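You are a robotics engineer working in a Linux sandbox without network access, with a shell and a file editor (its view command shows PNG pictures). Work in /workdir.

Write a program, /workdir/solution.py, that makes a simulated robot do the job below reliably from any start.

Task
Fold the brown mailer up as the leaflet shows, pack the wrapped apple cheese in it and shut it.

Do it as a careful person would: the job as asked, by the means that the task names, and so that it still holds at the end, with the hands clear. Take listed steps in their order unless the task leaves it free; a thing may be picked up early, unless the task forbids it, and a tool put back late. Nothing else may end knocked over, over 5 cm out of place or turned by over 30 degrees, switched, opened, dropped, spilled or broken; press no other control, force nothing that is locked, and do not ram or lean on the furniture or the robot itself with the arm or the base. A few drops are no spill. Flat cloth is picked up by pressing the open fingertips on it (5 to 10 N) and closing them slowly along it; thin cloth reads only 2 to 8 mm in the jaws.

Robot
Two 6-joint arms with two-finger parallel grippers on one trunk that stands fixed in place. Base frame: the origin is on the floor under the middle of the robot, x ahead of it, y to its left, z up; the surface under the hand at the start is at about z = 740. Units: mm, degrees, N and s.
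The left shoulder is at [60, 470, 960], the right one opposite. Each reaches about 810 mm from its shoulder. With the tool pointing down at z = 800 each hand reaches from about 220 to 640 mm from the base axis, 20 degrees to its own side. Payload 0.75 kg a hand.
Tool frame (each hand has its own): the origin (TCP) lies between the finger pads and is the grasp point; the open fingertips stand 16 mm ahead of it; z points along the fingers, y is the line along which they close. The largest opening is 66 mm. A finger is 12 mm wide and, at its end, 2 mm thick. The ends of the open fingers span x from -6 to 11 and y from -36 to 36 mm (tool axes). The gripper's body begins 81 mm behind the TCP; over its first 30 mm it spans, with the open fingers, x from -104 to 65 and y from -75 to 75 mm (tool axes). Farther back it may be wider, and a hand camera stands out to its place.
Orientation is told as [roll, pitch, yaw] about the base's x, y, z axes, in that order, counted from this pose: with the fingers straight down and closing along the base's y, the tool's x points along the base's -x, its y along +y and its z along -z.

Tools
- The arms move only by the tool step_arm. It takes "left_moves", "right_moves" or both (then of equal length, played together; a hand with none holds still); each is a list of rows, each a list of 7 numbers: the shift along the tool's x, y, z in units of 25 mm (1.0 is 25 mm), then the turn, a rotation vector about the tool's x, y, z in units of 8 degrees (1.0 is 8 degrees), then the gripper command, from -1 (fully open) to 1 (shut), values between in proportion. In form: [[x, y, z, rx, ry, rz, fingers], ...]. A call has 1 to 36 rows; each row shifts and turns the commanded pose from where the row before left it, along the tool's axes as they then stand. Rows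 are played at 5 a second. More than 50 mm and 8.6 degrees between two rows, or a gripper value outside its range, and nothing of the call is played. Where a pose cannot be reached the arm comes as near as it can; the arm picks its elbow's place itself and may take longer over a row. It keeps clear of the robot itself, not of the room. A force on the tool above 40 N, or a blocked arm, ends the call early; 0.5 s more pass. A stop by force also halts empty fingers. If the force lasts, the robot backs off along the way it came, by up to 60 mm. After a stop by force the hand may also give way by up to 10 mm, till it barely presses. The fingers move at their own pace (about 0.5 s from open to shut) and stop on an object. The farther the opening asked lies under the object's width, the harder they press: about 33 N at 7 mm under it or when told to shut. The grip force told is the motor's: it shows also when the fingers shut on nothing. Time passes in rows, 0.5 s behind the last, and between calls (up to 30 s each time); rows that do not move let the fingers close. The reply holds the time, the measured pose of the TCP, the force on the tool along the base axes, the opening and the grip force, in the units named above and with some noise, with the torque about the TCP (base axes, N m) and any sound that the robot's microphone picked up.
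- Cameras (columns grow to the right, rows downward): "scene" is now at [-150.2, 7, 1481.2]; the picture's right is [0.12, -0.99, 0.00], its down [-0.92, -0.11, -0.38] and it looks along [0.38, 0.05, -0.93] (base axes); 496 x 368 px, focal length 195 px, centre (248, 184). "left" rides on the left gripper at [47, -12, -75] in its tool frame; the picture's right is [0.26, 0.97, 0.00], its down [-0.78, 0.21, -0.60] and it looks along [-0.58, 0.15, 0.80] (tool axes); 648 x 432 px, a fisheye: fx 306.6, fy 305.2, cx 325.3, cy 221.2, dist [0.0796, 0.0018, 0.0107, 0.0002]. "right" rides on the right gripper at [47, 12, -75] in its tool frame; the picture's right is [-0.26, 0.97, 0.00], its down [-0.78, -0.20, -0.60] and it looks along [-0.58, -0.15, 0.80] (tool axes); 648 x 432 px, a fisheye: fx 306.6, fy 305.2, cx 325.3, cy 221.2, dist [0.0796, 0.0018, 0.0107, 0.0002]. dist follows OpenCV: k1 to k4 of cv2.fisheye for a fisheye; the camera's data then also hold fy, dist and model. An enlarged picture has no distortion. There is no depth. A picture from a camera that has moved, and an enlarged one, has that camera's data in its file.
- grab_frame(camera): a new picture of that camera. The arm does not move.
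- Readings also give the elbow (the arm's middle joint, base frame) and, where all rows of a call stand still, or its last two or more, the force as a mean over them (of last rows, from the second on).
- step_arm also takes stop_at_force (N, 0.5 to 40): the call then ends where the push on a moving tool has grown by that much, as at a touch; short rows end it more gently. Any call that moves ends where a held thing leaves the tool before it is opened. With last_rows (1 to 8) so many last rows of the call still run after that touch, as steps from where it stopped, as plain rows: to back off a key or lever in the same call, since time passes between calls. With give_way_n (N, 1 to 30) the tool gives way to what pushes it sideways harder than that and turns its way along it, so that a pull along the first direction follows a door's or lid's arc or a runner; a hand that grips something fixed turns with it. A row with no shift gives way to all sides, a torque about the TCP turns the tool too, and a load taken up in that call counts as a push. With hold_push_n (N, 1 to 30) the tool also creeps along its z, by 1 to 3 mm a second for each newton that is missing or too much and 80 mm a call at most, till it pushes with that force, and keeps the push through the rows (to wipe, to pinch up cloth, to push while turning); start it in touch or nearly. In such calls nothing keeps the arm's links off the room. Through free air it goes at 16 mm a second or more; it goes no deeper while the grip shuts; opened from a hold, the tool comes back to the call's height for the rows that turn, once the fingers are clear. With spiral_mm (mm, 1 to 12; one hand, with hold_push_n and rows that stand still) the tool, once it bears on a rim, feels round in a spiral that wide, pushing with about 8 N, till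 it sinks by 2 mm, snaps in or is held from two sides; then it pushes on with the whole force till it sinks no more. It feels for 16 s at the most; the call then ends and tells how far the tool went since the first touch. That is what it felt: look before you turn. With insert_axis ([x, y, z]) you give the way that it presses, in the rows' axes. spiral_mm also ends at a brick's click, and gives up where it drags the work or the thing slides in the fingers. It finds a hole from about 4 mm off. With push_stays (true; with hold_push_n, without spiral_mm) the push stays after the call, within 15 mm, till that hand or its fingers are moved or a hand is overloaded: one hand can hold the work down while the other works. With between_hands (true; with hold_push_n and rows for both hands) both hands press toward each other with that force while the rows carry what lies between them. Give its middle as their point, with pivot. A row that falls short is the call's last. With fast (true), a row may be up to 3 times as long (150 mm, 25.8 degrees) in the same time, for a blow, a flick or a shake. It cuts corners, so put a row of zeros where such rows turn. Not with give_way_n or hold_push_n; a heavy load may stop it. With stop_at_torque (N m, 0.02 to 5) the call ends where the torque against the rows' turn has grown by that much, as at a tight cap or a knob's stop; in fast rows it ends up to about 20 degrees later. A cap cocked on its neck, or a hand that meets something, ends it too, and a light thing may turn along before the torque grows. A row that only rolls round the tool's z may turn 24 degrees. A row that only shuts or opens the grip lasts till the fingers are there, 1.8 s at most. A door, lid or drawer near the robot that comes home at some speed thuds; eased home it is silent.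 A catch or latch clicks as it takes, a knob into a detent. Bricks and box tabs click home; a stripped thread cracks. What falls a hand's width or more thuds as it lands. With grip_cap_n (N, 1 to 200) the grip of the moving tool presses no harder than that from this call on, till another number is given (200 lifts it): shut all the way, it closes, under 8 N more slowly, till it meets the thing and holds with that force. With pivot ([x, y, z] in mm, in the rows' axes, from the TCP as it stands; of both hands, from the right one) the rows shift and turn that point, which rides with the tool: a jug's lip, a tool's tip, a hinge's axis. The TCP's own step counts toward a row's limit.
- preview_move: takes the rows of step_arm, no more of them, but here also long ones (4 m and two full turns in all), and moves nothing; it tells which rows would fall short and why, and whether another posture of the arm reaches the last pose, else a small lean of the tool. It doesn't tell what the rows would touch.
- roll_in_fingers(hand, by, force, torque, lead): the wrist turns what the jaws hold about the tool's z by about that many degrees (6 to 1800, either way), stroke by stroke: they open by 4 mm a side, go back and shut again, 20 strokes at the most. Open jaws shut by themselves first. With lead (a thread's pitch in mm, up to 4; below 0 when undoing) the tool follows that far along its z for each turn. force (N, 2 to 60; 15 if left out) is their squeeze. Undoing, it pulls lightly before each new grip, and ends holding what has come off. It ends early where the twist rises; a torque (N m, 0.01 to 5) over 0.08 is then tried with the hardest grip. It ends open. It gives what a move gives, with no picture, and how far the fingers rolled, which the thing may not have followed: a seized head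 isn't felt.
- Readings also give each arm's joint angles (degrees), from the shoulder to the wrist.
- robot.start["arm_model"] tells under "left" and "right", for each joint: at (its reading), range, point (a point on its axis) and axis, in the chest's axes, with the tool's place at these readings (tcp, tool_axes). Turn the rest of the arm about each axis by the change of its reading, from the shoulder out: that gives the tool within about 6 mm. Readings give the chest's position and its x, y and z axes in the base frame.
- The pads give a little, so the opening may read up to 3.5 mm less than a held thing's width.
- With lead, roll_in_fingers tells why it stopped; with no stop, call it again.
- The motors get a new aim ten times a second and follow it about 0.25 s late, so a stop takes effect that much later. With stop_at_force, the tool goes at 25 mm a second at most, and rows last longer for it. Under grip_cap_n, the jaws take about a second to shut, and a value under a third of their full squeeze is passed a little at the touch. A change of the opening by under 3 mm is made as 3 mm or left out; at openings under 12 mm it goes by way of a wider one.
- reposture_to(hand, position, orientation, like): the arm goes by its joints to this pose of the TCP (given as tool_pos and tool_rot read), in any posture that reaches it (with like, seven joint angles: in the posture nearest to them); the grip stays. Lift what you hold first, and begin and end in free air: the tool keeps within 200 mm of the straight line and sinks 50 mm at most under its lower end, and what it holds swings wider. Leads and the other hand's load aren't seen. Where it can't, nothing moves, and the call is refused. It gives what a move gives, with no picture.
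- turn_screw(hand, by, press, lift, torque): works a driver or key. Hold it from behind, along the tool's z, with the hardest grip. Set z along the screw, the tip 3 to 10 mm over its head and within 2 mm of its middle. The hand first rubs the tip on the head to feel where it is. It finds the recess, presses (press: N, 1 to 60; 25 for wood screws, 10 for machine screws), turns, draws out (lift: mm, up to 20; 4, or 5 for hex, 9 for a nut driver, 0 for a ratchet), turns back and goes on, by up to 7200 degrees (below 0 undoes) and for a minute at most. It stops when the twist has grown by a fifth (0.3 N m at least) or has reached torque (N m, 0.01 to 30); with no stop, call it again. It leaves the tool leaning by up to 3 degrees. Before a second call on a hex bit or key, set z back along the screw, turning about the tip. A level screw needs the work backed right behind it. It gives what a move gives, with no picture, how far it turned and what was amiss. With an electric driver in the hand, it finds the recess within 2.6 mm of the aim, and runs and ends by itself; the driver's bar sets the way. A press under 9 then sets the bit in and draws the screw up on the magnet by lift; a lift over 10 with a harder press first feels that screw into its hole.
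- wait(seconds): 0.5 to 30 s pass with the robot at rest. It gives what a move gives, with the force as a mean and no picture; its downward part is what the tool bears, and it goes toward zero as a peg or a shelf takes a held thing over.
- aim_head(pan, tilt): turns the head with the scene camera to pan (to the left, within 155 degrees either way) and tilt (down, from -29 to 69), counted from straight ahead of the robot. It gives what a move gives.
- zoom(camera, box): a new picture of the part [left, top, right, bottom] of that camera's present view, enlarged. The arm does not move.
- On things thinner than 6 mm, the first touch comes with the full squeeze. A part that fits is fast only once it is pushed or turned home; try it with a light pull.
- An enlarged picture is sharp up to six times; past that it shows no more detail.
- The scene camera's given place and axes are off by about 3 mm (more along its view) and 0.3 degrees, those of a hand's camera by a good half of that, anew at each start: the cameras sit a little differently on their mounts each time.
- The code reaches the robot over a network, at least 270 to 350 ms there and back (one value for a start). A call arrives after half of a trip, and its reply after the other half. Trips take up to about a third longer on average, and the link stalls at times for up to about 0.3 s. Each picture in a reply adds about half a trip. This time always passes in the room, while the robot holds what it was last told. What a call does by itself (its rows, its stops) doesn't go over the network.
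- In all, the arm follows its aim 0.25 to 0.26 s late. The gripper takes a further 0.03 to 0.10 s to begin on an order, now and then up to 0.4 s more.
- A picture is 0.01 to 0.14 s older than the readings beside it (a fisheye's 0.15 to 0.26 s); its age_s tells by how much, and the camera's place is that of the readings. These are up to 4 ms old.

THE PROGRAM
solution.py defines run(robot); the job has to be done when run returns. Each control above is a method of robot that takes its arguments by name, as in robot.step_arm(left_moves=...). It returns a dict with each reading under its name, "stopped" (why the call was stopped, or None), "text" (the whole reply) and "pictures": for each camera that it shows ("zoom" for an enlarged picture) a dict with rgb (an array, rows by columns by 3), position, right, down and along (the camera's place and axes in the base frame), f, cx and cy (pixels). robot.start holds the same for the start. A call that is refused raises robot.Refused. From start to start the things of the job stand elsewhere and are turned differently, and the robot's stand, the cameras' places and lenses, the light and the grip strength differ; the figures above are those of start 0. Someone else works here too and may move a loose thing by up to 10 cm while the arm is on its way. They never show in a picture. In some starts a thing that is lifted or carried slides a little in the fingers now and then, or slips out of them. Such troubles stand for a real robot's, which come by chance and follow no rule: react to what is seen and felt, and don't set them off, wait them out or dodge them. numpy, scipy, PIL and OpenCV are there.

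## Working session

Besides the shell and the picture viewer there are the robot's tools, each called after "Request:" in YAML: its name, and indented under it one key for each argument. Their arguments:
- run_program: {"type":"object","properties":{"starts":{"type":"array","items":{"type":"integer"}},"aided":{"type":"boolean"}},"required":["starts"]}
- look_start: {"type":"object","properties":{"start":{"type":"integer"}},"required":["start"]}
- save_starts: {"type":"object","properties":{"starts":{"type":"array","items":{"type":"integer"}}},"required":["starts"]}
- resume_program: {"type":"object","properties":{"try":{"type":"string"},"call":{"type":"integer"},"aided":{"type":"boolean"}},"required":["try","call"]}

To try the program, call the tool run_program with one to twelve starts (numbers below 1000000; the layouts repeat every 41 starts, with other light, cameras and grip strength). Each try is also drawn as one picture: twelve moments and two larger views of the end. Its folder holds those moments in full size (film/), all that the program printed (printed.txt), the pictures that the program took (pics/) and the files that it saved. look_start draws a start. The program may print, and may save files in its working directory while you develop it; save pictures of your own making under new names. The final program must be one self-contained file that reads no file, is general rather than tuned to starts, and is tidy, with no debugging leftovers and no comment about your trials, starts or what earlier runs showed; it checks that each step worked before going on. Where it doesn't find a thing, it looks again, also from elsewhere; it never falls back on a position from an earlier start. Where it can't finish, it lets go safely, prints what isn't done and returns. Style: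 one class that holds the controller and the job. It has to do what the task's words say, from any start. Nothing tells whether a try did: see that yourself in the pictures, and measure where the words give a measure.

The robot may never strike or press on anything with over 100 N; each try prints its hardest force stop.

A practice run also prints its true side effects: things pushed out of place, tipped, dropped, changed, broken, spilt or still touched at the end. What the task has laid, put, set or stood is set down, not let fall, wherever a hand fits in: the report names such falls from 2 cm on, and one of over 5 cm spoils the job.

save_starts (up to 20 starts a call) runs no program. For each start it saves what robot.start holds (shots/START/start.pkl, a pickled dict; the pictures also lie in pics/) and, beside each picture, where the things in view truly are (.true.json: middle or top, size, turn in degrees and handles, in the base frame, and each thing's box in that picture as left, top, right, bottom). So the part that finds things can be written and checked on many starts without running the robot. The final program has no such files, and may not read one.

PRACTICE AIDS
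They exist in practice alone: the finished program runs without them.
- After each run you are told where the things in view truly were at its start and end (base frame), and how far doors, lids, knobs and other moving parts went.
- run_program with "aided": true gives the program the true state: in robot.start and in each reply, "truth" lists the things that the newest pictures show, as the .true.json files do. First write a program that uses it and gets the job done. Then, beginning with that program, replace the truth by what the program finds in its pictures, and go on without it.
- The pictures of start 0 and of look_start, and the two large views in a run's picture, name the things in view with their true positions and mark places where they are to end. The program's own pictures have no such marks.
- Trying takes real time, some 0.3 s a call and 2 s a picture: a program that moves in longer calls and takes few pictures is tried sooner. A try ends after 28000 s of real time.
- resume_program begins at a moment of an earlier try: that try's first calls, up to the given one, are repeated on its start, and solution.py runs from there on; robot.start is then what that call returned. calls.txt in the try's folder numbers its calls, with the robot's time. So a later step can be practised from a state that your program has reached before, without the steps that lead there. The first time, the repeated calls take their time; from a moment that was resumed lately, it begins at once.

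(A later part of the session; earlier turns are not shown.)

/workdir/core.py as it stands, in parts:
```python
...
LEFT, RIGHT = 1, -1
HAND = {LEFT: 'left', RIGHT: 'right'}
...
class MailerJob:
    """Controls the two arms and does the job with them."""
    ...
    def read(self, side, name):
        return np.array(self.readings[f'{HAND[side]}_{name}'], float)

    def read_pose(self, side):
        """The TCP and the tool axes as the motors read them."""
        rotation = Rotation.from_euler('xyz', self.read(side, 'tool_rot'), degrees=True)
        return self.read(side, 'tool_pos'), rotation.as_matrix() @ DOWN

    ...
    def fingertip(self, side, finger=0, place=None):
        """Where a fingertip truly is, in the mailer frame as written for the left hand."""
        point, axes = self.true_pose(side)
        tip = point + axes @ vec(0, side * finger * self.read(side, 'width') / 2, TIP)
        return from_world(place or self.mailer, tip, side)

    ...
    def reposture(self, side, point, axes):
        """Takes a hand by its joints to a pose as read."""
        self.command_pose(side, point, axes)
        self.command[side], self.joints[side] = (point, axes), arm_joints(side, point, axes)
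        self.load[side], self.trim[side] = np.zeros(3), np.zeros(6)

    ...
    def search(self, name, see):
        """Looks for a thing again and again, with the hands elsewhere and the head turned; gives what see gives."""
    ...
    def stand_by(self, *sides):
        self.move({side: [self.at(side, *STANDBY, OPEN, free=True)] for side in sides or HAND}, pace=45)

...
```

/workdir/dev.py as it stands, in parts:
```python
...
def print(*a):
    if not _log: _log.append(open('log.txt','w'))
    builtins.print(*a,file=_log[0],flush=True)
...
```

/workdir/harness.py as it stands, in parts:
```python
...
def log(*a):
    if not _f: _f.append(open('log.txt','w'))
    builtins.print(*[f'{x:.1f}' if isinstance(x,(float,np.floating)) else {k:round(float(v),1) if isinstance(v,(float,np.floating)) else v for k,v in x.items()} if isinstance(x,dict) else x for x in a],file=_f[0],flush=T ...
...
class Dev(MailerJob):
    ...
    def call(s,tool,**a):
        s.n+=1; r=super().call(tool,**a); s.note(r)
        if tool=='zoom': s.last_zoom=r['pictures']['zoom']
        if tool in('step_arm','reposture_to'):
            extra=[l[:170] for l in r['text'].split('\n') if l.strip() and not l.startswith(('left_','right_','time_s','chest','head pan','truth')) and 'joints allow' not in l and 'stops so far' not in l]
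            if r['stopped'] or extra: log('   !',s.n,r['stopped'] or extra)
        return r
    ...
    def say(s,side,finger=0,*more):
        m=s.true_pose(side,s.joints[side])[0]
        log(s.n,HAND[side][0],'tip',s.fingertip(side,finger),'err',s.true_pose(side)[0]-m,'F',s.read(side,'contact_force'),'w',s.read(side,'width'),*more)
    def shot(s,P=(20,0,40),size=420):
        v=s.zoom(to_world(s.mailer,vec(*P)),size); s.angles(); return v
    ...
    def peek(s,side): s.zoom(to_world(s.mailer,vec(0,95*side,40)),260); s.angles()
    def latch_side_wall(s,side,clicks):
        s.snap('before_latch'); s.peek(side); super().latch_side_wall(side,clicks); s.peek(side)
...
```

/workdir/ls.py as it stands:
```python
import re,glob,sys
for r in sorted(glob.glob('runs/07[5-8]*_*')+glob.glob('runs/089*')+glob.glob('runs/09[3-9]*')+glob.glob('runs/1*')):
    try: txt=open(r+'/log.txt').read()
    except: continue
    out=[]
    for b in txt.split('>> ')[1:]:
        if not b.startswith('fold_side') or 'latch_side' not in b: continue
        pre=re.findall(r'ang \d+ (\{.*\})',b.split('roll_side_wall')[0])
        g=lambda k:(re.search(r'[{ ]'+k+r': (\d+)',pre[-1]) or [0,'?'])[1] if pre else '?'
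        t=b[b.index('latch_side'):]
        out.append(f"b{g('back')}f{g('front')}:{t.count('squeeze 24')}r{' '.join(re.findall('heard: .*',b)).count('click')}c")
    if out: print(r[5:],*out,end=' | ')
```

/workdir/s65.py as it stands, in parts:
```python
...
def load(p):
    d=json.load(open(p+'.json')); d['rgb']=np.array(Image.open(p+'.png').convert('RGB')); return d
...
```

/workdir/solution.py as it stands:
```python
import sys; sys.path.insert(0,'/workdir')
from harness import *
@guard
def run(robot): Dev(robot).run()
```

```bash
cd /workdir && cp core.py solution.py && sed -n 179,256p runs/102_start215/log.txt | cut -c1-260; python3 ls.py
```

```text
== fold_ears: call 346 t 705.8 387.8 7.8 2.8
>> fold_side_wall -1
351 l tip [-17.2  33.6   2.9] err [-0.2  1.5  0.1] F [-2.2  2.  16.5] w 0.0 [-17.2  33.6   2.9] go
352 l tip [-17.   34.5   2.5] err [ 0.2  0.9 -0.4] F [ 0.   0.5 27.6] w 0.0 pressed
354 r tip [ -9.2 188.1   6.2] err [ 0.9 -0.2 -0.8] F [-5.  -2.   4.4] w 66.0 [ -9.1 155.2  63.4] raise_side_wall
355 r tip [-10.3 177.   42.3] err [-0.1 -2.  -1.9] F [-0.9 -1.6 -6. ] w 66.0 [-10.3 141.8  98.2] swing
356 r tip [-10.2 145.2  74.7] err [-0.3  1.2  0.4] F [ 0.1 -2.4 -5. ] w 66.0 [-10.5 108.8 129.8] swing
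357 r tip [ -9.6 135.9  80.2] err [0.2 1.5 0.9] F [ 0.6 -0.9 -5.1] w 66.0 [ -9.8  99.1 135. ] swing
358 r tip [-10.9 125.7  84.4] err [-1.1  1.8  1.1] F [-1.1 -2.2 -5.1] w 66.0 [-11.2  88.7 139.1] swing
359 r tip [-10.1 115.3  89.1] err [-0.5  2.3  3. ] F [-2.7 -4.6 -2.1] w 66.0 [-10.8  77.8 143.4] swing
360 r tip [-10.2 105.4  88.7] err [-0.5  2.   0.9] F [-6.3 -5.9  3. ] w 66.0 [-10.6  67.3 142.6] swing
361 r tip [-9.8 95.9 87.8] err [-0.1  1.3 -0.3] F [-4.6 -5.8  3.7] w 66.0 [-10.1  57.3 141.3] swing
363 r tip [-10.6 167.4  55.8] err [-0.5 -1.1 -0.6] F [1.2 2.1 3. ] w 66.0 [-10.5 132.2 111.5] swing
367 r tip [-15.1 133.5  47.5] err [ 0.9  1.6 -0.4] F [-5.8 -5.4  1.6] w 14.0 [-15.  147.1  44.1] crease_wall_top
368 r tip [-14.3 139.9  47. ] err [1.7 0.3 0.4] F [-2.1 -3.4  5.9] w 3.6 [-14.3 143.4  46.1] squeeze 0 8.6
369 r tip [-14.6 139.6  46.9] err [1.4 1.1 0.4] F [-1.1 -2.6  6.3] w 2.6 [-14.6 142.2  46.3] squeeze 0 33.0
370 r tip [-13.1 158.4  11.8] err [2.8 0.9 0.2] F [-2.9 -6.9  5.9] w 2.8 [-13.1 160.8  13.2] crease_wall_top
371 r tip [-13.8 145.2  41.6] err [ 2.1  0.7 -1.2] F [10.2 12.5 -3.3] w 2.2 [-13.8 147.3  42.3] crease_wall_top
372 r tip [-16.1 136.9  38.4] err [-0.  -1.5 -0.6] F [ 3.1  4.8 -3.3] w 24.4 [-16.1 159.8  46.6] squeeze 24 0.1
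   ang 374 {front: 86, Lfront ear: 84, back: 80, Lback ear: 91, Linner: 19, Rfront ear: 87, Router: 32, Rback ear: 89, Rtop: 52, Rinner: 18} [389.0, 6.0, 741.0] 3.0 0
== before_roll: call 375 t 769.9 388.0 7.0 3.0
377 r tip [-30.  109.   38.9] err [ 1.2 -3.3 -2.5] F [-1.2 -3.9 -4.9] w 59.4 [-29.7  67.7  81.6] roll_side_wall
   ! 378 stopped in row 9 (right hand): the held thing left the tool; the commanded pose is now the measured one
380 r tip [-29.3 100.7  29.4] err [1.5 1.3 1.8] F [-4.  -6.8  3.9] w 48.0 [-29.5  54.2  41.3] roll
383 r tip [-30.4  98.   22.9] err [0.4 2.  3. ] F [ 4.8  8.3 -2. ] w 17.2 [-30.4  80.8  22.2] roll
== before_latch: call 384 t 795.5 388.0 7.0 3.0
   ang 385 {front: 86, Lfront ear: 84, back: 83, Lback ear: 90, Linner: 19, Rfront ear: 90, Router: 89, Rback ear: 89, Rtop: 77, Rinner: 93} [387.0, 7.0, 741.0] 4.0 0
386 r tip [-31.3 108.6  22.4] err [-0.3  0.6  0.4] F [ 5.3  9.  -0.6] w 32.4 [-31.2  76.2  22.5] latch_side_wall
387 r tip [-31.4 108.9  10. ] err [-0.2 -2.  -2.1] F [-1.4 -1.5  3.3] w 27.8 [-31.3  81.1   9.9] latch_side_wall
389 r tip [-28.7  96.3  13.3] err [2.3 1.1 1.3] F [-2.8 -3.7  1.7] w 8.4 [-28.7  87.9  13.3] squeeze 0 25.7
390 r tip [-28.9  96.6  12.5] err [2.1 0.8 0.5] F [-2.4 -3.1  2.6] w 8.4 [-28.9  88.2  12.5] squeeze 0 25.1
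391 r tip [-27.7  96.9  10.5] err [3.3 0.4 1.5] F [-1.3 -0.8 24.1] w 8.4 [-27.6  88.5  10.5] latch_side_wall
393 r tip [-27.2 102.6  15.5] err [3.5 2.7 4.1] F [ 4.4  5.4 -3.6] w 24.4 [-27.2  78.2  15.7] squeeze 24 0.1
394 r tip [-27.  105.   19.7] err [3.8 2.3 3.8] F [ 3.8  6.  -4.1] w 28.4 [-26.8  76.6  19.9] latch_side_wall
398 r tip [-30.7  97.   16.6] err [ 0.3 -0.1  0.6] F [ 1.7  2.9 -0.1] w 8.0 [-30.7  89.   16.6] squeeze 0 32.8
399 r tip [-30.7  96.9  16.6] err [0.2 0.3 0.6] F [3.5 5.4 0.1] w 8.6 [-30.8  88.3  16.6] squeeze 0 11.7
   ! 400 ['heard: click, click']
400 r tip [-30.5  98.9   8.2] err [ 0.7 -1.6 -0.7] F [-0.8 -3.  25.9] w 8.8 [-30.4  90.1   8.3] latch_side_wall
402 r tip [-30.5 106.8   7.5] err [ 0.7 -1.8 -1.7] F [0.3 1.2 3.8] w 23.8 [-30.3  83.    7.5] squeeze 24 0.1
   ang 404 {front: 88, Lfront ear: 84, back: 88, Lback ear: 90, Linner: 19, Rfront ear: 90, Router: 90, Rback ear: 90, Rtop: 80, Rinner: 99} [390.0, 6.0, 741.0] 2.0 0
   ang 406 {front: 88, Lfront ear: 84, back: 88, Lback ear: 90, Linner: 19, Rfront ear: 90, Router: 90, Rback ear: 90, Rtop: 80, Rinner: 99} [390.0, 6.0, 741.0] 2.0 0
== fold_side_wall: call 409 t 841.7 388.8 7.6 2.2
>> fold_side_wall 1
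413 r tip [-13.4  31.9   1.5] err [ 3.6  0.2 -1.3] F [-3.6 -4.6  8.4] w 0.0 [-13.4  31.9   1.5] go
414 r tip [-13.2  31.9   1.4] err [ 0.3 -0.  -0.1] F [-2.2 -3.9 26.8] w 0.0 pressed
419 l tip [ -8.3 186.9   7.9] err [ 1.7 -0.5  0.1] F [-4.9  2.1  3.6] w 64.0 [ -8.3 154.9  63.3] raise_side_wall
420 l tip [-11.2 176.   42.5] err [-1.   1.5 -2.3] F [-1.7  2.2 -6.6] w 64.2 [-10.8 142.   96.9] swing
421 l tip [ -8.4 143.4  76.5] err [ 1.6 -2.2  1.5] F [-0.4  2.2 -6.4] w 64.0 [ -8.6 108.3 130. ] swing
422 l tip [ -9.  135.3  81.1] err [ 0.8 -1.4  0.9] F [-1.1  2.9 -5. ] w 64.0 [ -9.6  99.6 134.2] swing
423 l tip [ -9.4 124.6  86.2] err [ 0.4 -2.2  2.1] F [-0.7  2.3 -5.4] w 64.0 [-10.1  88.9 139.3] swing
424 l tip [ -8.8 114.5  90. ] err [ 1.1 -2.4  3.1] F [-3.2  3.2 -2. ] w 64.0 [ -9.3  78.1 142.7] swing
425 l tip [-10.  104.1  90. ] err [-0.1 -2.6  1.5] F [-5.1  5.1  2.3] w 64.0 [-10.4  67.2 142.3] swing
426 l tip [-10.   93.5  90.3] err [-0.2 -2.7  1.5] F [-5.5  5.3  3. ] w 64.0 [-10.7  56.3 142.4] swing
428 l tip [-11.5 165.7  57.4] err [-1.4 -0.1  0.1] F [ 0.9 -1.8  2.8] w 64.0 [-11.3 131.3 111.4] swing
433 l tip [-13.7 132.1  48.4] err [ 2.3 -2.8  0.5] F [-2.6  3.2  2.4] w 14.2 [-13.7 145.8  44.9] crease_wall_top
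434 l tip [-12.5 136.2  48.2] err [ 3.5 -3.2  1.4] F [-0.4  2.1  6. ] w 4.8 [-12.5 140.8  47. ] squeeze 0 8.8
435 l tip [-13.1 136.6  47.9] err [ 2.9 -3.7  1.4] F [-0.9  2.8  6.6] w 2.8 [-13.1 139.3  47.2] squeeze 0 32.7
436 l tip [-12.6 158.5  12.1] err [ 3.4 -0.9  0.3] F [-1.7  4.8  5.3] w 2.2 [-12.6 160.3  13.3] crease_wall_top
437 l tip [-13.3 146.4  41.5] err [ 2.7  0.6 -1.3] F [  7.6 -10.2  -4.9] w 2.2 [-13.3 148.5  42.2] crease_wall_top
438 l tip [-15.  136.1  37.6] err [ 1.   0.6 -1.4] F [ 5.3 -7.6 -4.2] w 24.2 [-15.1 158.9  45.7] squeeze 24 0.0
   ang 440 {front: 88, Lfront ear: 84, Louter: 31, Ltop: 59, back: 88, Lback ear: 90, Linner: 16, Rfront ear: 90, Router: 90, Rback ear: 90, Rtop: 80, Rinner: 99} [391.0, 6.0, 741.0] 2.0 0
== before_roll: call 441 t 910.0 389.2 8.2 2.2
443 l tip [-27.4 107.5  39.7] err [ 3.6  1.7 -1.4] F [-0.6  4.5 -6.5] w 60.0 [-27.1  65.4  82.4] roll_side_wall
444 l tip [-29.  100.2  29.4] err [ 2.1 -1.8  1.9] F [-4.8  6.   3.5] w 48.4 [-28.8  53.3  41.4] roll
447 l tip [-28.9  94.9  27.9] err [ 2.2 -6.3  8. ] F [ 2.4 -5.4  0.9] w 20.0 [-28.9  74.9  27.2] roll
== before_latch: call 448 t 933.5 389.2 8.2 2.2
   ang 449 {front: 88, Lfront ear: 90, Louter: 89, Ltop: 88, back: 88, Lback ear: 90, Linner: 76, Rfront ear: 90, Router: 90, Rback ear: 90, Rtop: 80, Rinner: 99} [391.0, 2.0, 741.0] 2.0 0
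450 l tip [-31.  107.2  22.7] err [ 0.1 -1.8  0.8] F [ 4.5 -7.1 -3.3] w 32.2 [-31.   75.   22.8] latch_side_wall
451 l tip [-31.7 107.   10.7] err [-0.7  0.3 -1.4] F [-1.   0.1  4.9] w 27.2 [-31.8  79.8  10.6] latch_side_wall
453 l tip [-30.   97.8  13.2] err [0.9 0.6 1.2] F [ 2.7 -3.5  0.2] w 8.4 [-30.   89.4  13.2] squeeze 0 15.1
454 l tip [-29.4  98.2  13.2] err [1.6 1.1 1.2] F [ 2.5 -3.7 -3.6] w 8.4 [-29.3  89.8  13.2] squeeze 0 15.7
   ! 455 ['heard: click, click']
455 l tip [-30.5  99.3   9.9] err [0.5 2.  0.9] F [-1.6  2.3 25.7] w 8.6 [-30.4  90.7   9.9] latch_side_wall
457 l tip [-30.6 107.7  10.4] err [ 0.4  2.8 -0.6] F [ 2.5 -5.5 -2.1] w 23.6 [-30.4  84.1  10.2] squeeze 24 0.1
   ang 459 {front: 89, Lfront ear: 90, Louter: 90, Ltop: 81, back: 89, Lback ear: 90, Linner: 98, Rfront ear: 90, Router: 90, Rback ear: 90, Rtop: 80, Rinner: 99} [392.0, 8.0, 741.0] 2.0 0
   ang 461 {front: 89, Lfront ear: 90, Louter: 90, Ltop: 81, back: 89, Lback ear: 90, Linner: 98, Rfront ear: 90, Router: 90, Rback ear: 90, Rtop: 80, Rinner: 99} [392.0, 8.0, 741.0] 2.0 0
== fold_side_wall: call 464 t 967.7 391.0 9.6 2.4
>> pack_cheese
075_start13 b81f85:1r2c b88f88:2r2c | 075_start15 b79f86:2r2c b88f88:2r2c | 075_start16 b81f87:2r2c b88f88:2r2c | 075_start18 b80f87:2r2c b88f88:2r2c | 075_start19 b82f84:1r2c b88f88:2r2c | 075_start20 b80f85:2r2c b88f88:1r2c | 077_start23 b81f85:1r2c b88f88:1r2c | 077_start25 b81f87:2r2c b88f88:1r2c | 077_start26 b80f87:1r2c b88f88:2r2c | 077_start27 b80f87:1r2c b88f88:1r2c | 077_start28 b80f85:2r2c b88f88:2r2c | 077_start30 b81f84:2r2c b88f88:1r2c | 078_start31 b79f87:2r2c b88f88:1r2c | 078_start32 b80f87:2r2c b88f88:1r2c | 078_start33 b81f86:1r2c b88f88:2r2c | 078_start34 b80f86:2r2c b88f88:1r2c | 078_start35 b81f87:1r2c b88f88:2r2c | 078_start36 b82f86:1r2c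 b88f88:2r2c | 089_start37 b80f86:1r2c b88f88:2r2c | 089_start38 b79f87:2r2c b88f88:2r2c | 089_start40 b77f86:3r2c b88f88:1r2c | 089_start41 b81f86:1r2c b88f88:1r2c | 089_start43 b83f85:1r2c b88f88:1r2c | 089_start48 b79f86:3r2c b88f88:2r2c | 093_start40 b76f85:2r2c b88f88:1r2c | 094_start53 b80f85:1r2c b88f88:1r2c | 094_start55 b80f86:2r2c b88f88:2r2c | 094_start70 b79f87:2r2c b88f88:2r2c | 094_start78 b81f86:1r2c b88f88:2r2c | 094_start81 b80f82:1r2c b88f88:2r2c | 098_start1017 b79f87:2r2c b88f88:1r2c | 098_start1021 b82f87:1r2c b88f88:2r2c | 098_start1022 b81f85:1r2c b88f88:2r2c | 098_start1025 b81f85:2r2c b88f88:1r2c | 098_start1051 b80f87:1r2c b88f88:2r2c | 098_start65 b79f87:2r2c b88f88:2r2c | 099_start1010 b79f87:2r2c b88f88:1r2c | 099_start1044 b81f86:1r2c b88f88:2r2c | 099_start1058 b82f85:1r2c b88f88:1r2c | 099_start1063 b80f87:1r2c b88f88:1r2c | 102_start215 b80f86:2r2c b88f88:1r2c | 
```

```bash
cd /workdir && sed -n 395,450p runs/100_start215/calls.txt | cut -c1-200; cat runs/100_start215/printed.txt | head; ls runs/101_start215; cat runs/101_start215/log.txt | cut -c1-300
```

```text
395 839.7 s step_arm
396 846.9 s step_arm
397 848.9 s step_arm
398 850.0 s step_arm
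399 851.0 s step_arm
400 852.1 s step_arm
401 854.6 s step_arm
402 856.6 s step_arm
403 858.3 s step_arm
404 863.6 s step_arm
405 865.5 s step_arm
406 867.5 s step_arm
407 870.0 s step_arm
408 870.4 s zoom
409 880.5 s step_arm
410 884.2 s step_arm
411 888.1 s step_arm
412 889.9 s step_arm
413 892.2 s step_arm
414 895.4 s step_arm
415 897.0 s step_arm
416 898.3 s step_arm
417 899.4 s step_arm
418 900.5 s step_arm
419 901.6 s step_arm
420 903.9 s step_arm
421 905.5 s step_arm
422 907.8 s step_arm
423 909.5 s step_arm
424 911.3 s step_arm
425 912.4 s step_arm
426 913.4 s step_arm
427 914.5 s step_arm
428 916.6 s step_arm
429 918.2 s step_arm
430 920.9 s step_arm
431 922.7 s step_arm
432 924.6 s step_arm
433 926.0 s step_arm
434 927.1 s step_arm
435 928.2 s step_arm
436 929.2 s step_arm
437 931.5 s step_arm
438 933.1 s step_arm
439 935.6 s step_arm
440 937.4 s step_arm
441 939.1 s step_arm
442 940.9 s step_arm
443 947.4 s step_arm
444 947.8 s zoom
445 973.4 s grab_frame
446 974.4 s zoom
447 979.1 s step_arm
448 980.3 s step_arm
449 981.4 s step_arm
450 982.7 s step_arm
shift mailer was cut short: the right hand cannot reach [ 374. -205.  876.]
shift mailer was cut short: the right hand cannot reach [ 376. -208.  876.]
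shift mailer was cut short: the right hand cannot reach [ 378. -210.  876.]
shift mailer was cut short: the right hand cannot reach [ 379. -212.  876.]
shift mailer was cut short: the right hand cannot reach [ 380. -214.  876.]
shift mailer was cut short: the right hand cannot reach [ 382. -217.  876.]
shift mailer was cut short: the right hand cannot reach [ 384. -219.  876.]
shift mailer was cut short: the right hand cannot reach [ 385. -220.  876.]
shift mailer was cut short: the right hand cannot reach [ 387. -222.  876.]
shift mailer was cut short: the right hand cannot reach [ 388. -224.  876.]
calls.txt
film
film.png
pics
printed.txt
solution.pycat: runs/101_start215/log.txt: No such file or directory
```

```bash
cd /workdir && cat > solution.py <<'EOF'
import sys; sys.path.insert(0,'/workdir')
from harness import *
class D(Dev):
    def squeeze(s,sides,opening,cap=200):
        super().squeeze(sides,opening,cap); s.peek(sides[0])
@guard
def run(robot):
    d=D.__new__(D); d.truth={}; d.rec=[]
    d.__dict__.update(pickle.load(open('/workdir/runs/102_start215/snap384.pkl','rb'))); d.robot=robot; d.until=None
    log(d.mailer, d.bias)
    d.call('wait',seconds=0.5); d.peek(RIGHT)
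    d.say(RIGHT,1,d.fingertip(RIGHT,-1)); d.say(LEFT)
    for side in HAND:
        d.reposture(side,*d.read_pose(side))
    d.opening[RIGHT]=18
    d.peek(RIGHT)
    clicks=d.clicks
    MailerJob.latch_side_wall(d,RIGHT,clicks)
    d.peek(RIGHT)
    d.stand_by()
    d.shot()
EOF
```

```text
(no output)
```

Request:
resume_program:
  try: "100_start215"
  call: 414
  aided: true

```text
start 215: the program ran to its end; ended at 955 s after 42 calls; force stops 0; side effects: none; picture: runs/103_start215/film.png
truly, at the start (base frame, mm): brown mailer middle [376.0, 112.0, 741.0], turned -72.0 degrees; wrapped apple cheese middle [359.0, -234.0, 756.0], turned -103.0 degrees; brown mailer inside top [380.0, 113.0, 743.0], turned -72.0 degrees; brown mailer front wall middle [288.0, 83.0, 741.0], turned to 0.0 degrees (shut 90.0, open 0.0); brown mailer left front ear middle [251.0, 200.0, 741.0], turned to -0.0 degrees (shut 90.0, open 0.0); brown mailer left outer wall middle [336.0, 236.0, 741.0], turned to 0.0 degrees (shut 90.0, open 0.0); brown mailer left wall top middle [325.0, 269.0, 741.0], turned to 0.0 degrees (shut 90.0, open 0.0); brown mailer back wall middle [465.0, 140.0, 741.0], turned to -0.0 degrees (shut 90.0, open 0.0); brown mailer left back ear middle [426.0, 256.0, 741.0], turned to 0.0 degrees (shut 90.0, open 0.0); brown mailer left inner wall middle [315.0, 301.0, 741.0], turned to 0.0 degrees (shut 90.0, open 0.0); brown mailer right front ear middle [326.0, -33.0, 741.0], turned to -0.0 degrees (shut 90.0, open 0.0); brown mailer right outer wall middle [416.0, -12.0, 741.0], turned to 0.0 degrees (shut 90.0, open 0.0); brown mailer right back ear middle [501.0, 23.0, 741.0], turned to 0.0 degrees (shut 90.0, open 0.0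); brown mailer right wall top middle [427.0, -45.0, 741.0], turned to 0.0 degrees (shut 90.0, open 0.0); brown mailer lid middle [552.0, 168.0, 741.0], turned to 0.0 degrees (shut 90.0, open 0.0); brown mailer left lid wing middle [519.0, 274.0, 741.0], turned to 0.0 degrees (shut 90.0, open 0.0)
truly, at the end (base frame, mm): brown mailer middle [356.0, -76.0, 741.0], turned -75.0 degrees; wrapped apple cheese middle [587.0, -320.0, 756.0], turned -90.0 degrees; brown mailer inside top [359.0, -75.0, 743.0], turned -75.0 degrees; brown mailer right wall top middle [391.0, -209.0, 794.0], turned to 37.9 degrees (shut 90.0, open 0.0); brown mailer right inner wall middle [383.0, -181.0, 808.0], turned to 70.6 degrees (shut 90.0, open 0.0); brown mailer right lid wing middle [457.0, -163.0, 865.0], turned to 0.0 degrees (shut 90.0, open 0.0); brown mailer right outer wall middle [386.0, -190.0, 766.0], turned to 51.7 degrees (shut 90.0, open 0.0); brown mailer right front ear middle [343.0, -180.0, 775.0], turned to 85.9 degrees (shut 90.0, open 0.0); brown mailer right back ear middle [417.0, -160.0, 775.0], turned to 85.9 degrees (shut 90.0, open 0.0); brown mailer lid middle [429.0, -57.0, 864.0], turned to -0.1 degrees (shut 90.0, open 0.0); brown mailer left inner wall middle [305.0, 115.0, 752.0], turned to 18.3 degrees (shut 90.0, open 0.0); brown mailer left lid wing middle [401.0, 50.0, 865.0], turned to 0.7 degrees (shut 90.0, open 0.0); brown mailer front wall middle [292.0, -93.0, 772.0], turned to 82.6 degrees (shut 90.0, open 0.0); brown mailer tuck flap middle [439.0, -54.0, 951.0], turned to -0.0 degrees (shut 90.0, open 0.0); brown mailer back wall middle [419.0, -60.0, 773.0], turned to 83.2 degrees (shut 90.0, open 0.0); brown mailer left wall top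 middle [313.0, 83.0, 742.0], turned to 0.2 degrees (shut 90.0, open 0.0)
truly, parts that move: brown mailer front wall turns from 90 (shut) to 0 (open) degrees: 0 at the start, 0 to 85.8 on the way, 82.6 at the end; brown mailer left front ear turns from 90 (shut) to 0 (open) degrees: -0 at the start, -0 to 81.9 on the way, 81.5 at the end; brown mailer left outer wall turns from 90 (shut) to 0 (open) degrees: 0 at the start, 0 to 1.2 on the way, 0.3 at the end; brown mailer left wall top turns from 90 (shut) to 0 (open) degrees: 0 at the start, 0 to 0.2 on the way, 0.2 at the end; brown mailer back wall turns from 90 (shut) to 0 (open) degrees: -0 at the start, -0 to 83.2 on the way, 83.2 at the end; brown mailer left back ear turns from 90 (shut) to 0 (open) degrees: 0 at the start, 0 to 88.5 on the way, 88 at the end; brown mailer left inner wall turns from 90 (shut) to 0 (open) degrees: 0 at the start, 0 to 18.3 on the way, 18.3 at the end; brown mailer right front ear turns from 90 (shut) to 0 (open) degrees: -0 at the start, -0 to 89.9 on the way, 85.9 at the end
```

```bash
cd /workdir && cut -c1-230 runs/103_start215/log.txt; ls runs/103_start215/pics; cat sheet.py
```

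```text
{'front': 86.5, 'back': 80.6, 'lid': -0.2, 'tuck': 1.9, 'left front ear': 87.5, 'left back ear': 100.5, 'left outer': -0.0, 'left top': 1.4, 'left inner': 18.7, 'left wing': 0.9, 'right front ear': 88.0, 'right back ear': 90.6, 'r
   ang 386 {front: 86, Lfront ear: 82, back: 81, Lback ear: 88, Linner: 18, Rfront ear: 90, Router: 90, Rback ear: 90, Rtop: 53, Rinner: 112} [388.0, 3.0, 742.0] 4.0 0
386 r tip [-30.5 101.4  29.9] err [ 0.4 -0.7 10.1] F [1.3 3.7 1.5] w 18.8 [-30.4  82.6  29.3]
386 l tip [-15.5 169.  105.2] err [ 1.6 -1.  -4.7] F [ 4.9 -4.8 -2.4] w 0.0
   ! 387 stopped (right hand): the held thing left the tool; the commanded pose is now the measured one
   ang 389 {front: 86, Lfront ear: 82, back: 82, Lback ear: 88, Linner: 18, Rfront ear: 90, Router: 90, Rback ear: 90, Rtop: 56, Rinner: 112} [388.0, 3.0, 741.0] 4.0 0
390 r tip [-31.5 108.7  18.9] err [-0.5  0.3 -3. ] F [ 4.8  8.  -2.4] w 32.0 [-31.5  76.7  19. ] latch_side_wall
391 r tip [-30.8 107.7  10.8] err [ 0.3 -0.7 -1.2] F [-1.1 -0.5  2.7] w 28.0 [-30.8  79.7  10.9] latch_side_wall
392 r tip [-30.6  99.3   9.6] err [ 0.6 -2.2 -2.4] F [0.5 0.3 5.8] w 8.2 [-30.5  91.1   9.6] squeeze 0 26.6
   ang 393 {front: 86, Lfront ear: 82, back: 82, Lback ear: 88, Linner: 18, Rfront ear: 90, Router: 90, Rback ear: 90, Rtop: 62, Rinner: 118} [390.0, 5.0, 742.0] 3.0 0
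394 r tip [-30.4  99.2   9.6] err [ 0.7 -1.9 -2.4] F [0.4 1.3 4.8] w 8.6 [-30.3  90.6   9.6] squeeze 0 11.2
   ang 395 {front: 86, Lfront ear: 82, back: 82, Lback ear: 88, Linner: 18, Rfront ear: 90, Router: 90, Rback ear: 90, Rtop: 62, Rinner: 118} [390.0, 5.0, 742.0] 3.0 0
396 r tip [-30.5  99.4   7.4] err [ 0.7 -2.  -1.6] F [-1.1 -2.  22.1] w 8.8 [-30.4  90.6   7.4] latch_side_wall
398 r tip [-31.  109.2   2.7] err [ 0.4 -4.  -5.9] F [2.9 2.1 0.3] w 24.0 [-30.8  85.2   2.4] squeeze 24 0.8
   ang 399 {front: 83, Lfront ear: 82, back: 83, Lback ear: 88, Linner: 18, Rfront ear: 89, Router: 89, Rback ear: 89, Rtop: 58, Rinner: 108} [389.0, -4.0, 741.0] 4.0 0
400 r tip [-32.5 112.5  13.2] err [-0.9 -5.1 -2.9] F [ 1.7  3.1 -6. ] w 28.4 [-32.2  84.1  12.8] latch_side_wall
403 r tip [-33.  101.   15.1] err [-1.7 -3.8 -0.9] F [ 1.4  3.5 -3.7] w 8.4 [-33.   92.6  15.1] squeeze 0 29.6
   ang 404 {front: 83, Lfront ear: 82, back: 83, Lback ear: 88, Linner: 18, Rfront ear: 90, Router: 90, Rback ear: 90, Rtop: 62, Rinner: 118} [388.0, 2.0, 749.0] 3.0 3
405 r tip [-32.2  99.5  16. ] err [-1.  -2.2  0. ] F [ 3.3  5.8 -3.5] w 8.8 [-32.2  90.7  16. ] squeeze 0 11.8
   ang 406 {front: 83, Lfront ear: 82, back: 83, Lback ear: 88, Linner: 18, Rfront ear: 90, Router: 90, Rback ear: 90, Rtop: 62, Rinner: 118} [389.0, 3.0, 750.0] 3.0 2
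407 r tip [-34.  102.9   2.3] err [-2.4 -5.5 -6.7] F [-2.  -0.9 25.2] w 8.8 [-33.9  94.1   2.2] latch_side_wall
409 r tip [-31.4 108.1   2.6] err [-0.2 -3.2 -0.7] F [-3.  -4.2  6.3] w 23.6 [-31.4  84.5   2.5] squeeze 24 0.1
   ang 410 {front: 83, Lfront ear: 82, back: 83, Lback ear: 88, Linner: 18, Rfront ear: 90, Router: 90, Rback ear: 90, Rtop: 60, Rinner: 114} [388.0, 4.0, 741.0] 4.0 0
411 r tip [-33.2 112.2  16.5] err [-1.6 -5.6 -3.7] F [-1.7 -0.8 -5.3] w 26.8 [-33.1  85.4  16. ] latch_side_wall
415 r tip [-33.8 100.6  15.5] err [-2.5 -3.5 -4.5] F [-0.4 -0.5  1.6] w 8.2 [-33.9  92.4  15.5] squeeze 0 32.6
   ang 416 {front: 83, Lfront ear: 82, back: 83, Lback ear: 88, Linner: 18, Rfront ear: 90, Router: 90, Rback ear: 90, Rtop: 62, Rinner: 118} [386.0, 3.0, 747.0] 4.0 3
417 r tip [-34.  101.   15.5] err [-2.7 -3.8 -4.5] F [-2.4 -3.1  2.4] w 8.4 [-34.1  92.6  15.4] squeeze 0 14.6
   ang 418 {front: 83, Lfront ear: 82, back: 83, Lback ear: 88, Linner: 18, Rfront ear: 90, Router: 90, Rback ear: 90, Rtop: 62, Rinner: 118} [386.0, 2.0, 747.0] 4.0 3
419 r tip [-34.8 102.2   2.3] err [-3.3 -4.8 -6.7] F [-2.6 -4.3 25.8] w 8.8 [-34.8  93.4   2.2] latch_side_wall
421 r tip [-32.1 108.9   2.2] err [-0.7 -4.1 -1.2] F [-3.8 -6.   6.7] w 23.6 [-32.   85.3   2. ] squeeze 24 0.2
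   ang 422 {front: 83, Lfront ear: 82, back: 83, Lback ear: 88, Linner: 18, Rfront ear: 90, Router: 90, Rback ear: 90, Rtop: 62, Rinner: 113} [388.0, 5.0, 741.0] 3.0 0
   ang 424 {front: 83, Lfront ear: 82, back: 83, Lback ear: 88, Linner: 18, Rfront ear: 89, Router: 89, Rback ear: 89, Rtop: 56, Rinner: 109} [384.0, -10.0, 796.0] 6.0 18
   ang 426 {front: 83, Lfront ear: 82, back: 83, Lback ear: 88, Linner: 18, Rfront ear: 86, Router: 52, Rback ear: 86, Rtop: 38, Rinner: 71} [356.0, -76.0, 741.0] 15.0 0
470_zoom.json
470_zoom.png
473_zoom.json
473_zoom.png
477_zoom.json
477_zoom.png
479_zoom.json
479_zoom.png
483_zoom.json
483_zoom.png
488_zoom.json
488_zoom.png
490_zoom.json
490_zoom.png
494_zoom.json
494_zoom.png
500_zoom.json
500_zoom.png
502_zoom.json
502_zoom.png
507_zoom.json
507_zoom.png
509_zoom.json
509_zoom.png
511_zoom.json
511_zoom.png
import sys,glob,os
from PIL import Image,ImageDraw
# usage: sheet.py run pattern cols [scale] [first:last]
run=sorted(glob.glob(f'runs/{sys.argv[1]}*'))[-1] if sys.argv[1]!='-' else sorted(glob.glob('runs/*'),key=os.path.getmtime)[-1]
f=sorted(set(sum([glob.glob(f'{run}/pics/*{p}*.png') for p in sys.argv[2].split(',')],[])))
cols=int(sys.argv[3]);sc=float(sys.argv[4]) if len(sys.argv)>4 else 1
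if len(sys.argv)>5: f=eval(f'f[{sys.argv[5]}]')
w,h=int(496*sc),int(368*sc)
W=Image.new('RGB',(w*cols,h*((len(f)+cols-1)//cols)))
for i,x in enumerate(f):
    m=Image.open(x).convert('RGB');k=min(w/m.width,h/m.height);m=m.resize((int(m.width*k),int(m.height*k)),Image.LANCZOS)
    ImageDraw.Draw(m).text((2,2),os.path.basename(x)[:-4],fill=(255,255,0));W.paste(m,((i%cols)*w,(i//cols)*h))
W.save('pics/a.png');print(run,len(f))
```

```bash
cd /workdir && python3 sheet.py 103 zoom 3 0.9 0:13:2 
```

```text
runs/103_start215 7
```

View /workdir/pics/a.png

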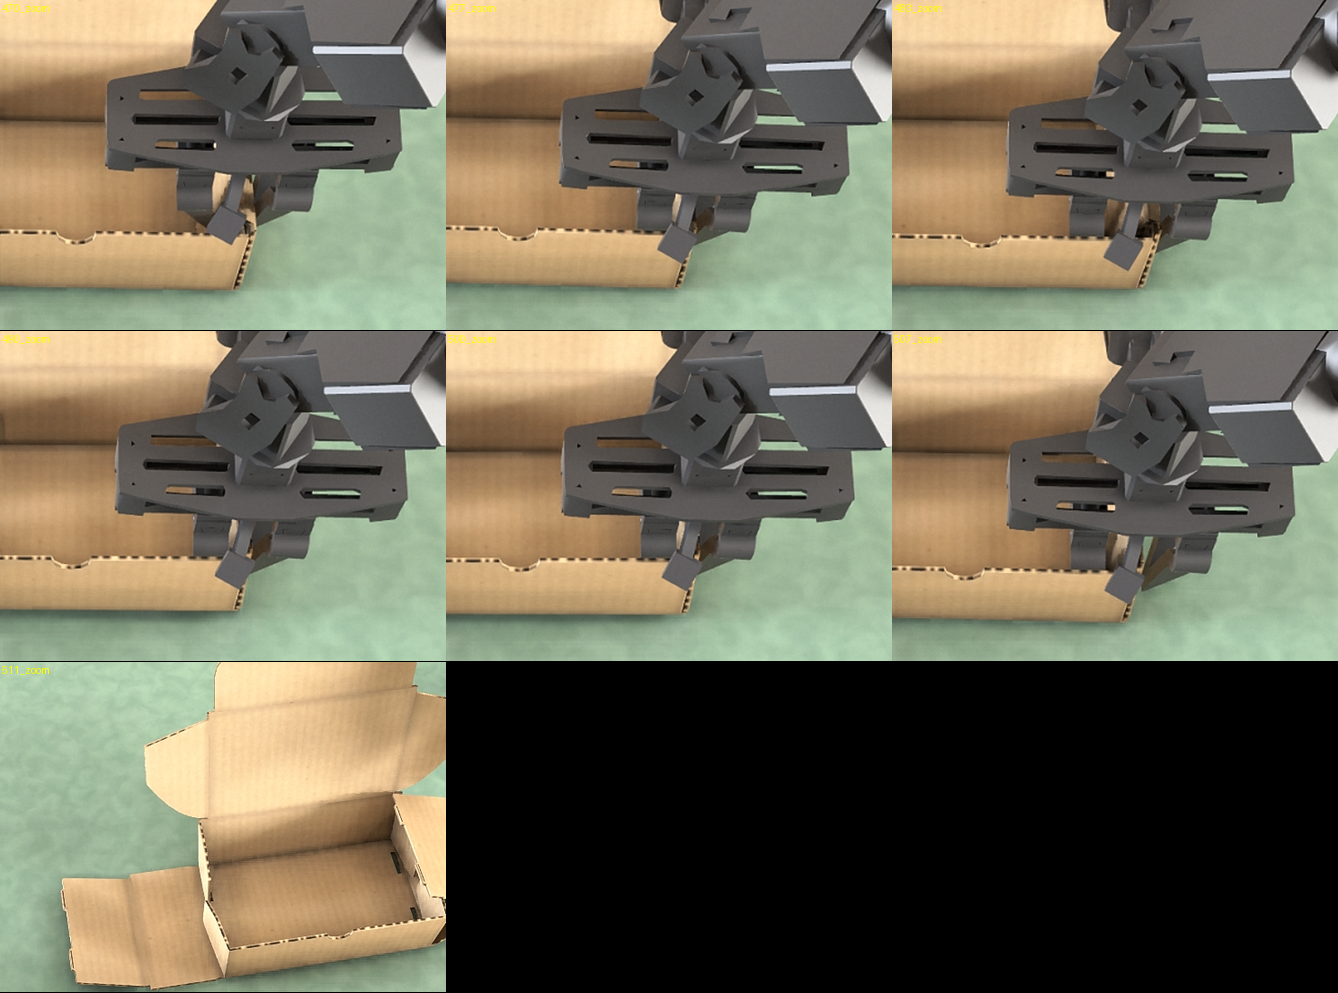

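```bash
cd /workdir; ls runs/100_start215/pics | grep png | tail -42 | tr '\n' ' '; ls runs/102_start215/pics | grep png | tr '\n' ' '; grep -h -B1 -A0 "before_roll" runs/102*/log.txt | head -3; python3 - <<'EOF'
import re,glob
out=[]
for r in sorted(glob.glob('/workdir/runs/07[5-8]*_*')+glob.glob('/workdir/runs/089*')+glob.glob('/workdir/runs/09[3-9]*')+glob.glob('/workdir/runs/1*')):
    try: txt=open(r+'/log.txt').read()
    except: continue
    for b in txt.split('>> ')[1:]:
        if not b.startswith('fold_side') or 'latch_side' not in b: continue
        S='R' if b.startswith('fold_side_wall -1') else 'L'
        pre=re.findall(r'ang \d+ (\{.*\})',b.split('roll_side_wall')[0])
        g=lambda k:(re.search(r'[{ ]'+k+r': (\d+)',pre[-1]) or [0,'0'])[1] if pre else '?'
        t=b[b.index('latch_side'):]
        out.append(f"{S}{g(S+'top')}/{g(S+'inner')}:{t.count('squeeze 24')}")
print(*out)
EOF
```

```text
368_scene.png 369_zoom.png 409_zoom.png 410_scene.png 411_zoom.png 445_zoom.png 483_zoom.png 484_scene.png 485_zoom.png 505_zoom.png 506_scene.png 507_zoom.png 529_zoom.png 530_scene.png 531_zoom.png 553_zoom.png 554_scene.png 555_zoom.png 577_zoom.png 578_scene.png 579_zoom.png 601_zoom.png 602_scene.png 603_zoom.png 625_zoom.png 626_scene.png 627_zoom.png 649_zoom.png 650_scene.png 651_zoom.png 673_zoom.png 674_scene.png 675_zoom.png 697_zoom.png 698_scene.png 699_zoom.png 721_zoom.png 722_scene.png 723_zoom.png 745_zoom.png 746_scene.png 747_zoom.png 000_left.png 000_right.png 000_scene.png 005_scene.png 006_zoom.png 007_scene.png 008_zoom.png 013_scene.png 014_zoom.png 015_right.png 019_right.png 035_scene.png 036_zoom.png 038_scene.png 039_zoom.png 041_scene.png 042_zoom.png 043_left.png 056_scene.png 057_zoom.png 059_scene.png 060_zoom.png 061_left.png 062_right.png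 074_scene.png 075_zoom.png 078_scene.png 079_zoom.png 080_left.png 081_right.png 083_scene.png 084_zoom.png 085_left.png 086_right.png 088_scene.png 089_zoom.png 090_left.png 091_right.png 093_scene.png 094_zoom.png 095_left.png 096_right.png 098_scene.png 099_zoom.png 100_left.png 101_right.png 103_zoom.png 104_scene.png 105_zoom.png 125_zoom.png 126_scene.png 127_zoom.png 147_zoom.png 148_scene.png 149_zoom.png 166_zoom.png 167_scene.png 168_zoom.png 189_zoom.png 190_scene.png 191_zoom.png 212_zoom.png 213_scene.png 214_zoom.png 229_zoom.png 230_scene.png 231_zoom.png 263_zoom.png 264_scene.png 265_zoom.png 290_zoom.png 291_scene.png 292_zoom.png 331_zoom.png 332_scene.png 333_zoom.png 376_zoom.png 377_scene.png 378_zoom.png 408_zoom.png 420_zoom.png 439_zoom.png 442_zoom.png 443_scene.png 444_zoom.png 477_zoom.png 487_zoom.png 497_zoom.png 499_zoom.png 500_scene.png 501_zoom.png 504_right.png 515_zoom.png 532_right.png 534_zoom.png 549_right.png 551_zoom.png 571_right.png 573_zoom.png    ang 374 {front: 86, Lfront ear: 84, back: 80, Lback ear: 91, Linner: 19, Rfront ear: 87, Router: 32, Rback ear: 89, Rtop: 52, Rinner: 18} [389.0, 6.0, 741.0] 3.0 0
== before_roll: call 375 t 769.9 388.0 7.0 3.0
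--
R57/17:1 L54/19:2 R52/18:2 L52/18:2 R53/18:2 L54/18:2 R52/18:2 L56/18:2 R45/19:1 L47/20:2 R58/16:2 L61/16:1 R61/16:1 L59/17:1 R46/19:2 L62/16:1 R53/17:1 L58/17:2 R61/16:1 L57/17:1 R58/18:2 L45/19:2 R46/19:2 L61/15:1 R48/19:2 L62/16:1 R58/16:2 L55/18:1 R53/18:1 L54/19:2 R58/17:2 L56/19:1 R54/17:1 L54/19:2 R48/19:1 L44/19:2 R58/16:1 L59/17:2 R54/18:2 L59/17:2 R54/23:3 L60/16:1 R62/15:1 L61/16:1 R57/16:1 L61/16:1 R52/17:3 L56/18:2 R57/19:2 L60/16:1 R55/16:1 L59/16:1 R50/18:2 L55/19:2 R54/18:2 L54/18:2 R57/18:1 L54/18:2 R58/18:1 L58/17:2 R52/17:2 L55/18:1 R58/15:1 L50/19:2 R56/19:1 L54/18:2 R54/17:2 L48/19:1 R58/16:1 L52/17:2 R58/17:2 L55/19:2 R55/17:2 L62/16:1 R57/16:1 L57/18:2 R57/17:1 L58/16:1 R56/16:1 L60/16:1 R52/18:2 L59/16:1
```

```bash
cd /workdir && python3 - <<'EOF'
from PIL import Image
a=Image.open('runs/100_start215/pics/445_zoom.png').convert('RGB'); b=Image.open('runs/102_start215/pics/408_zoom.png').convert('RGB')
print(a.size,b.size)
W=Image.new('RGB',(a.width+b.width,a.height)); W.paste(a,(0,0)); W.paste(b,(a.width,0)); W.save('pics/a.png')
EOF
```

```text
(496, 368) (496, 368)
```

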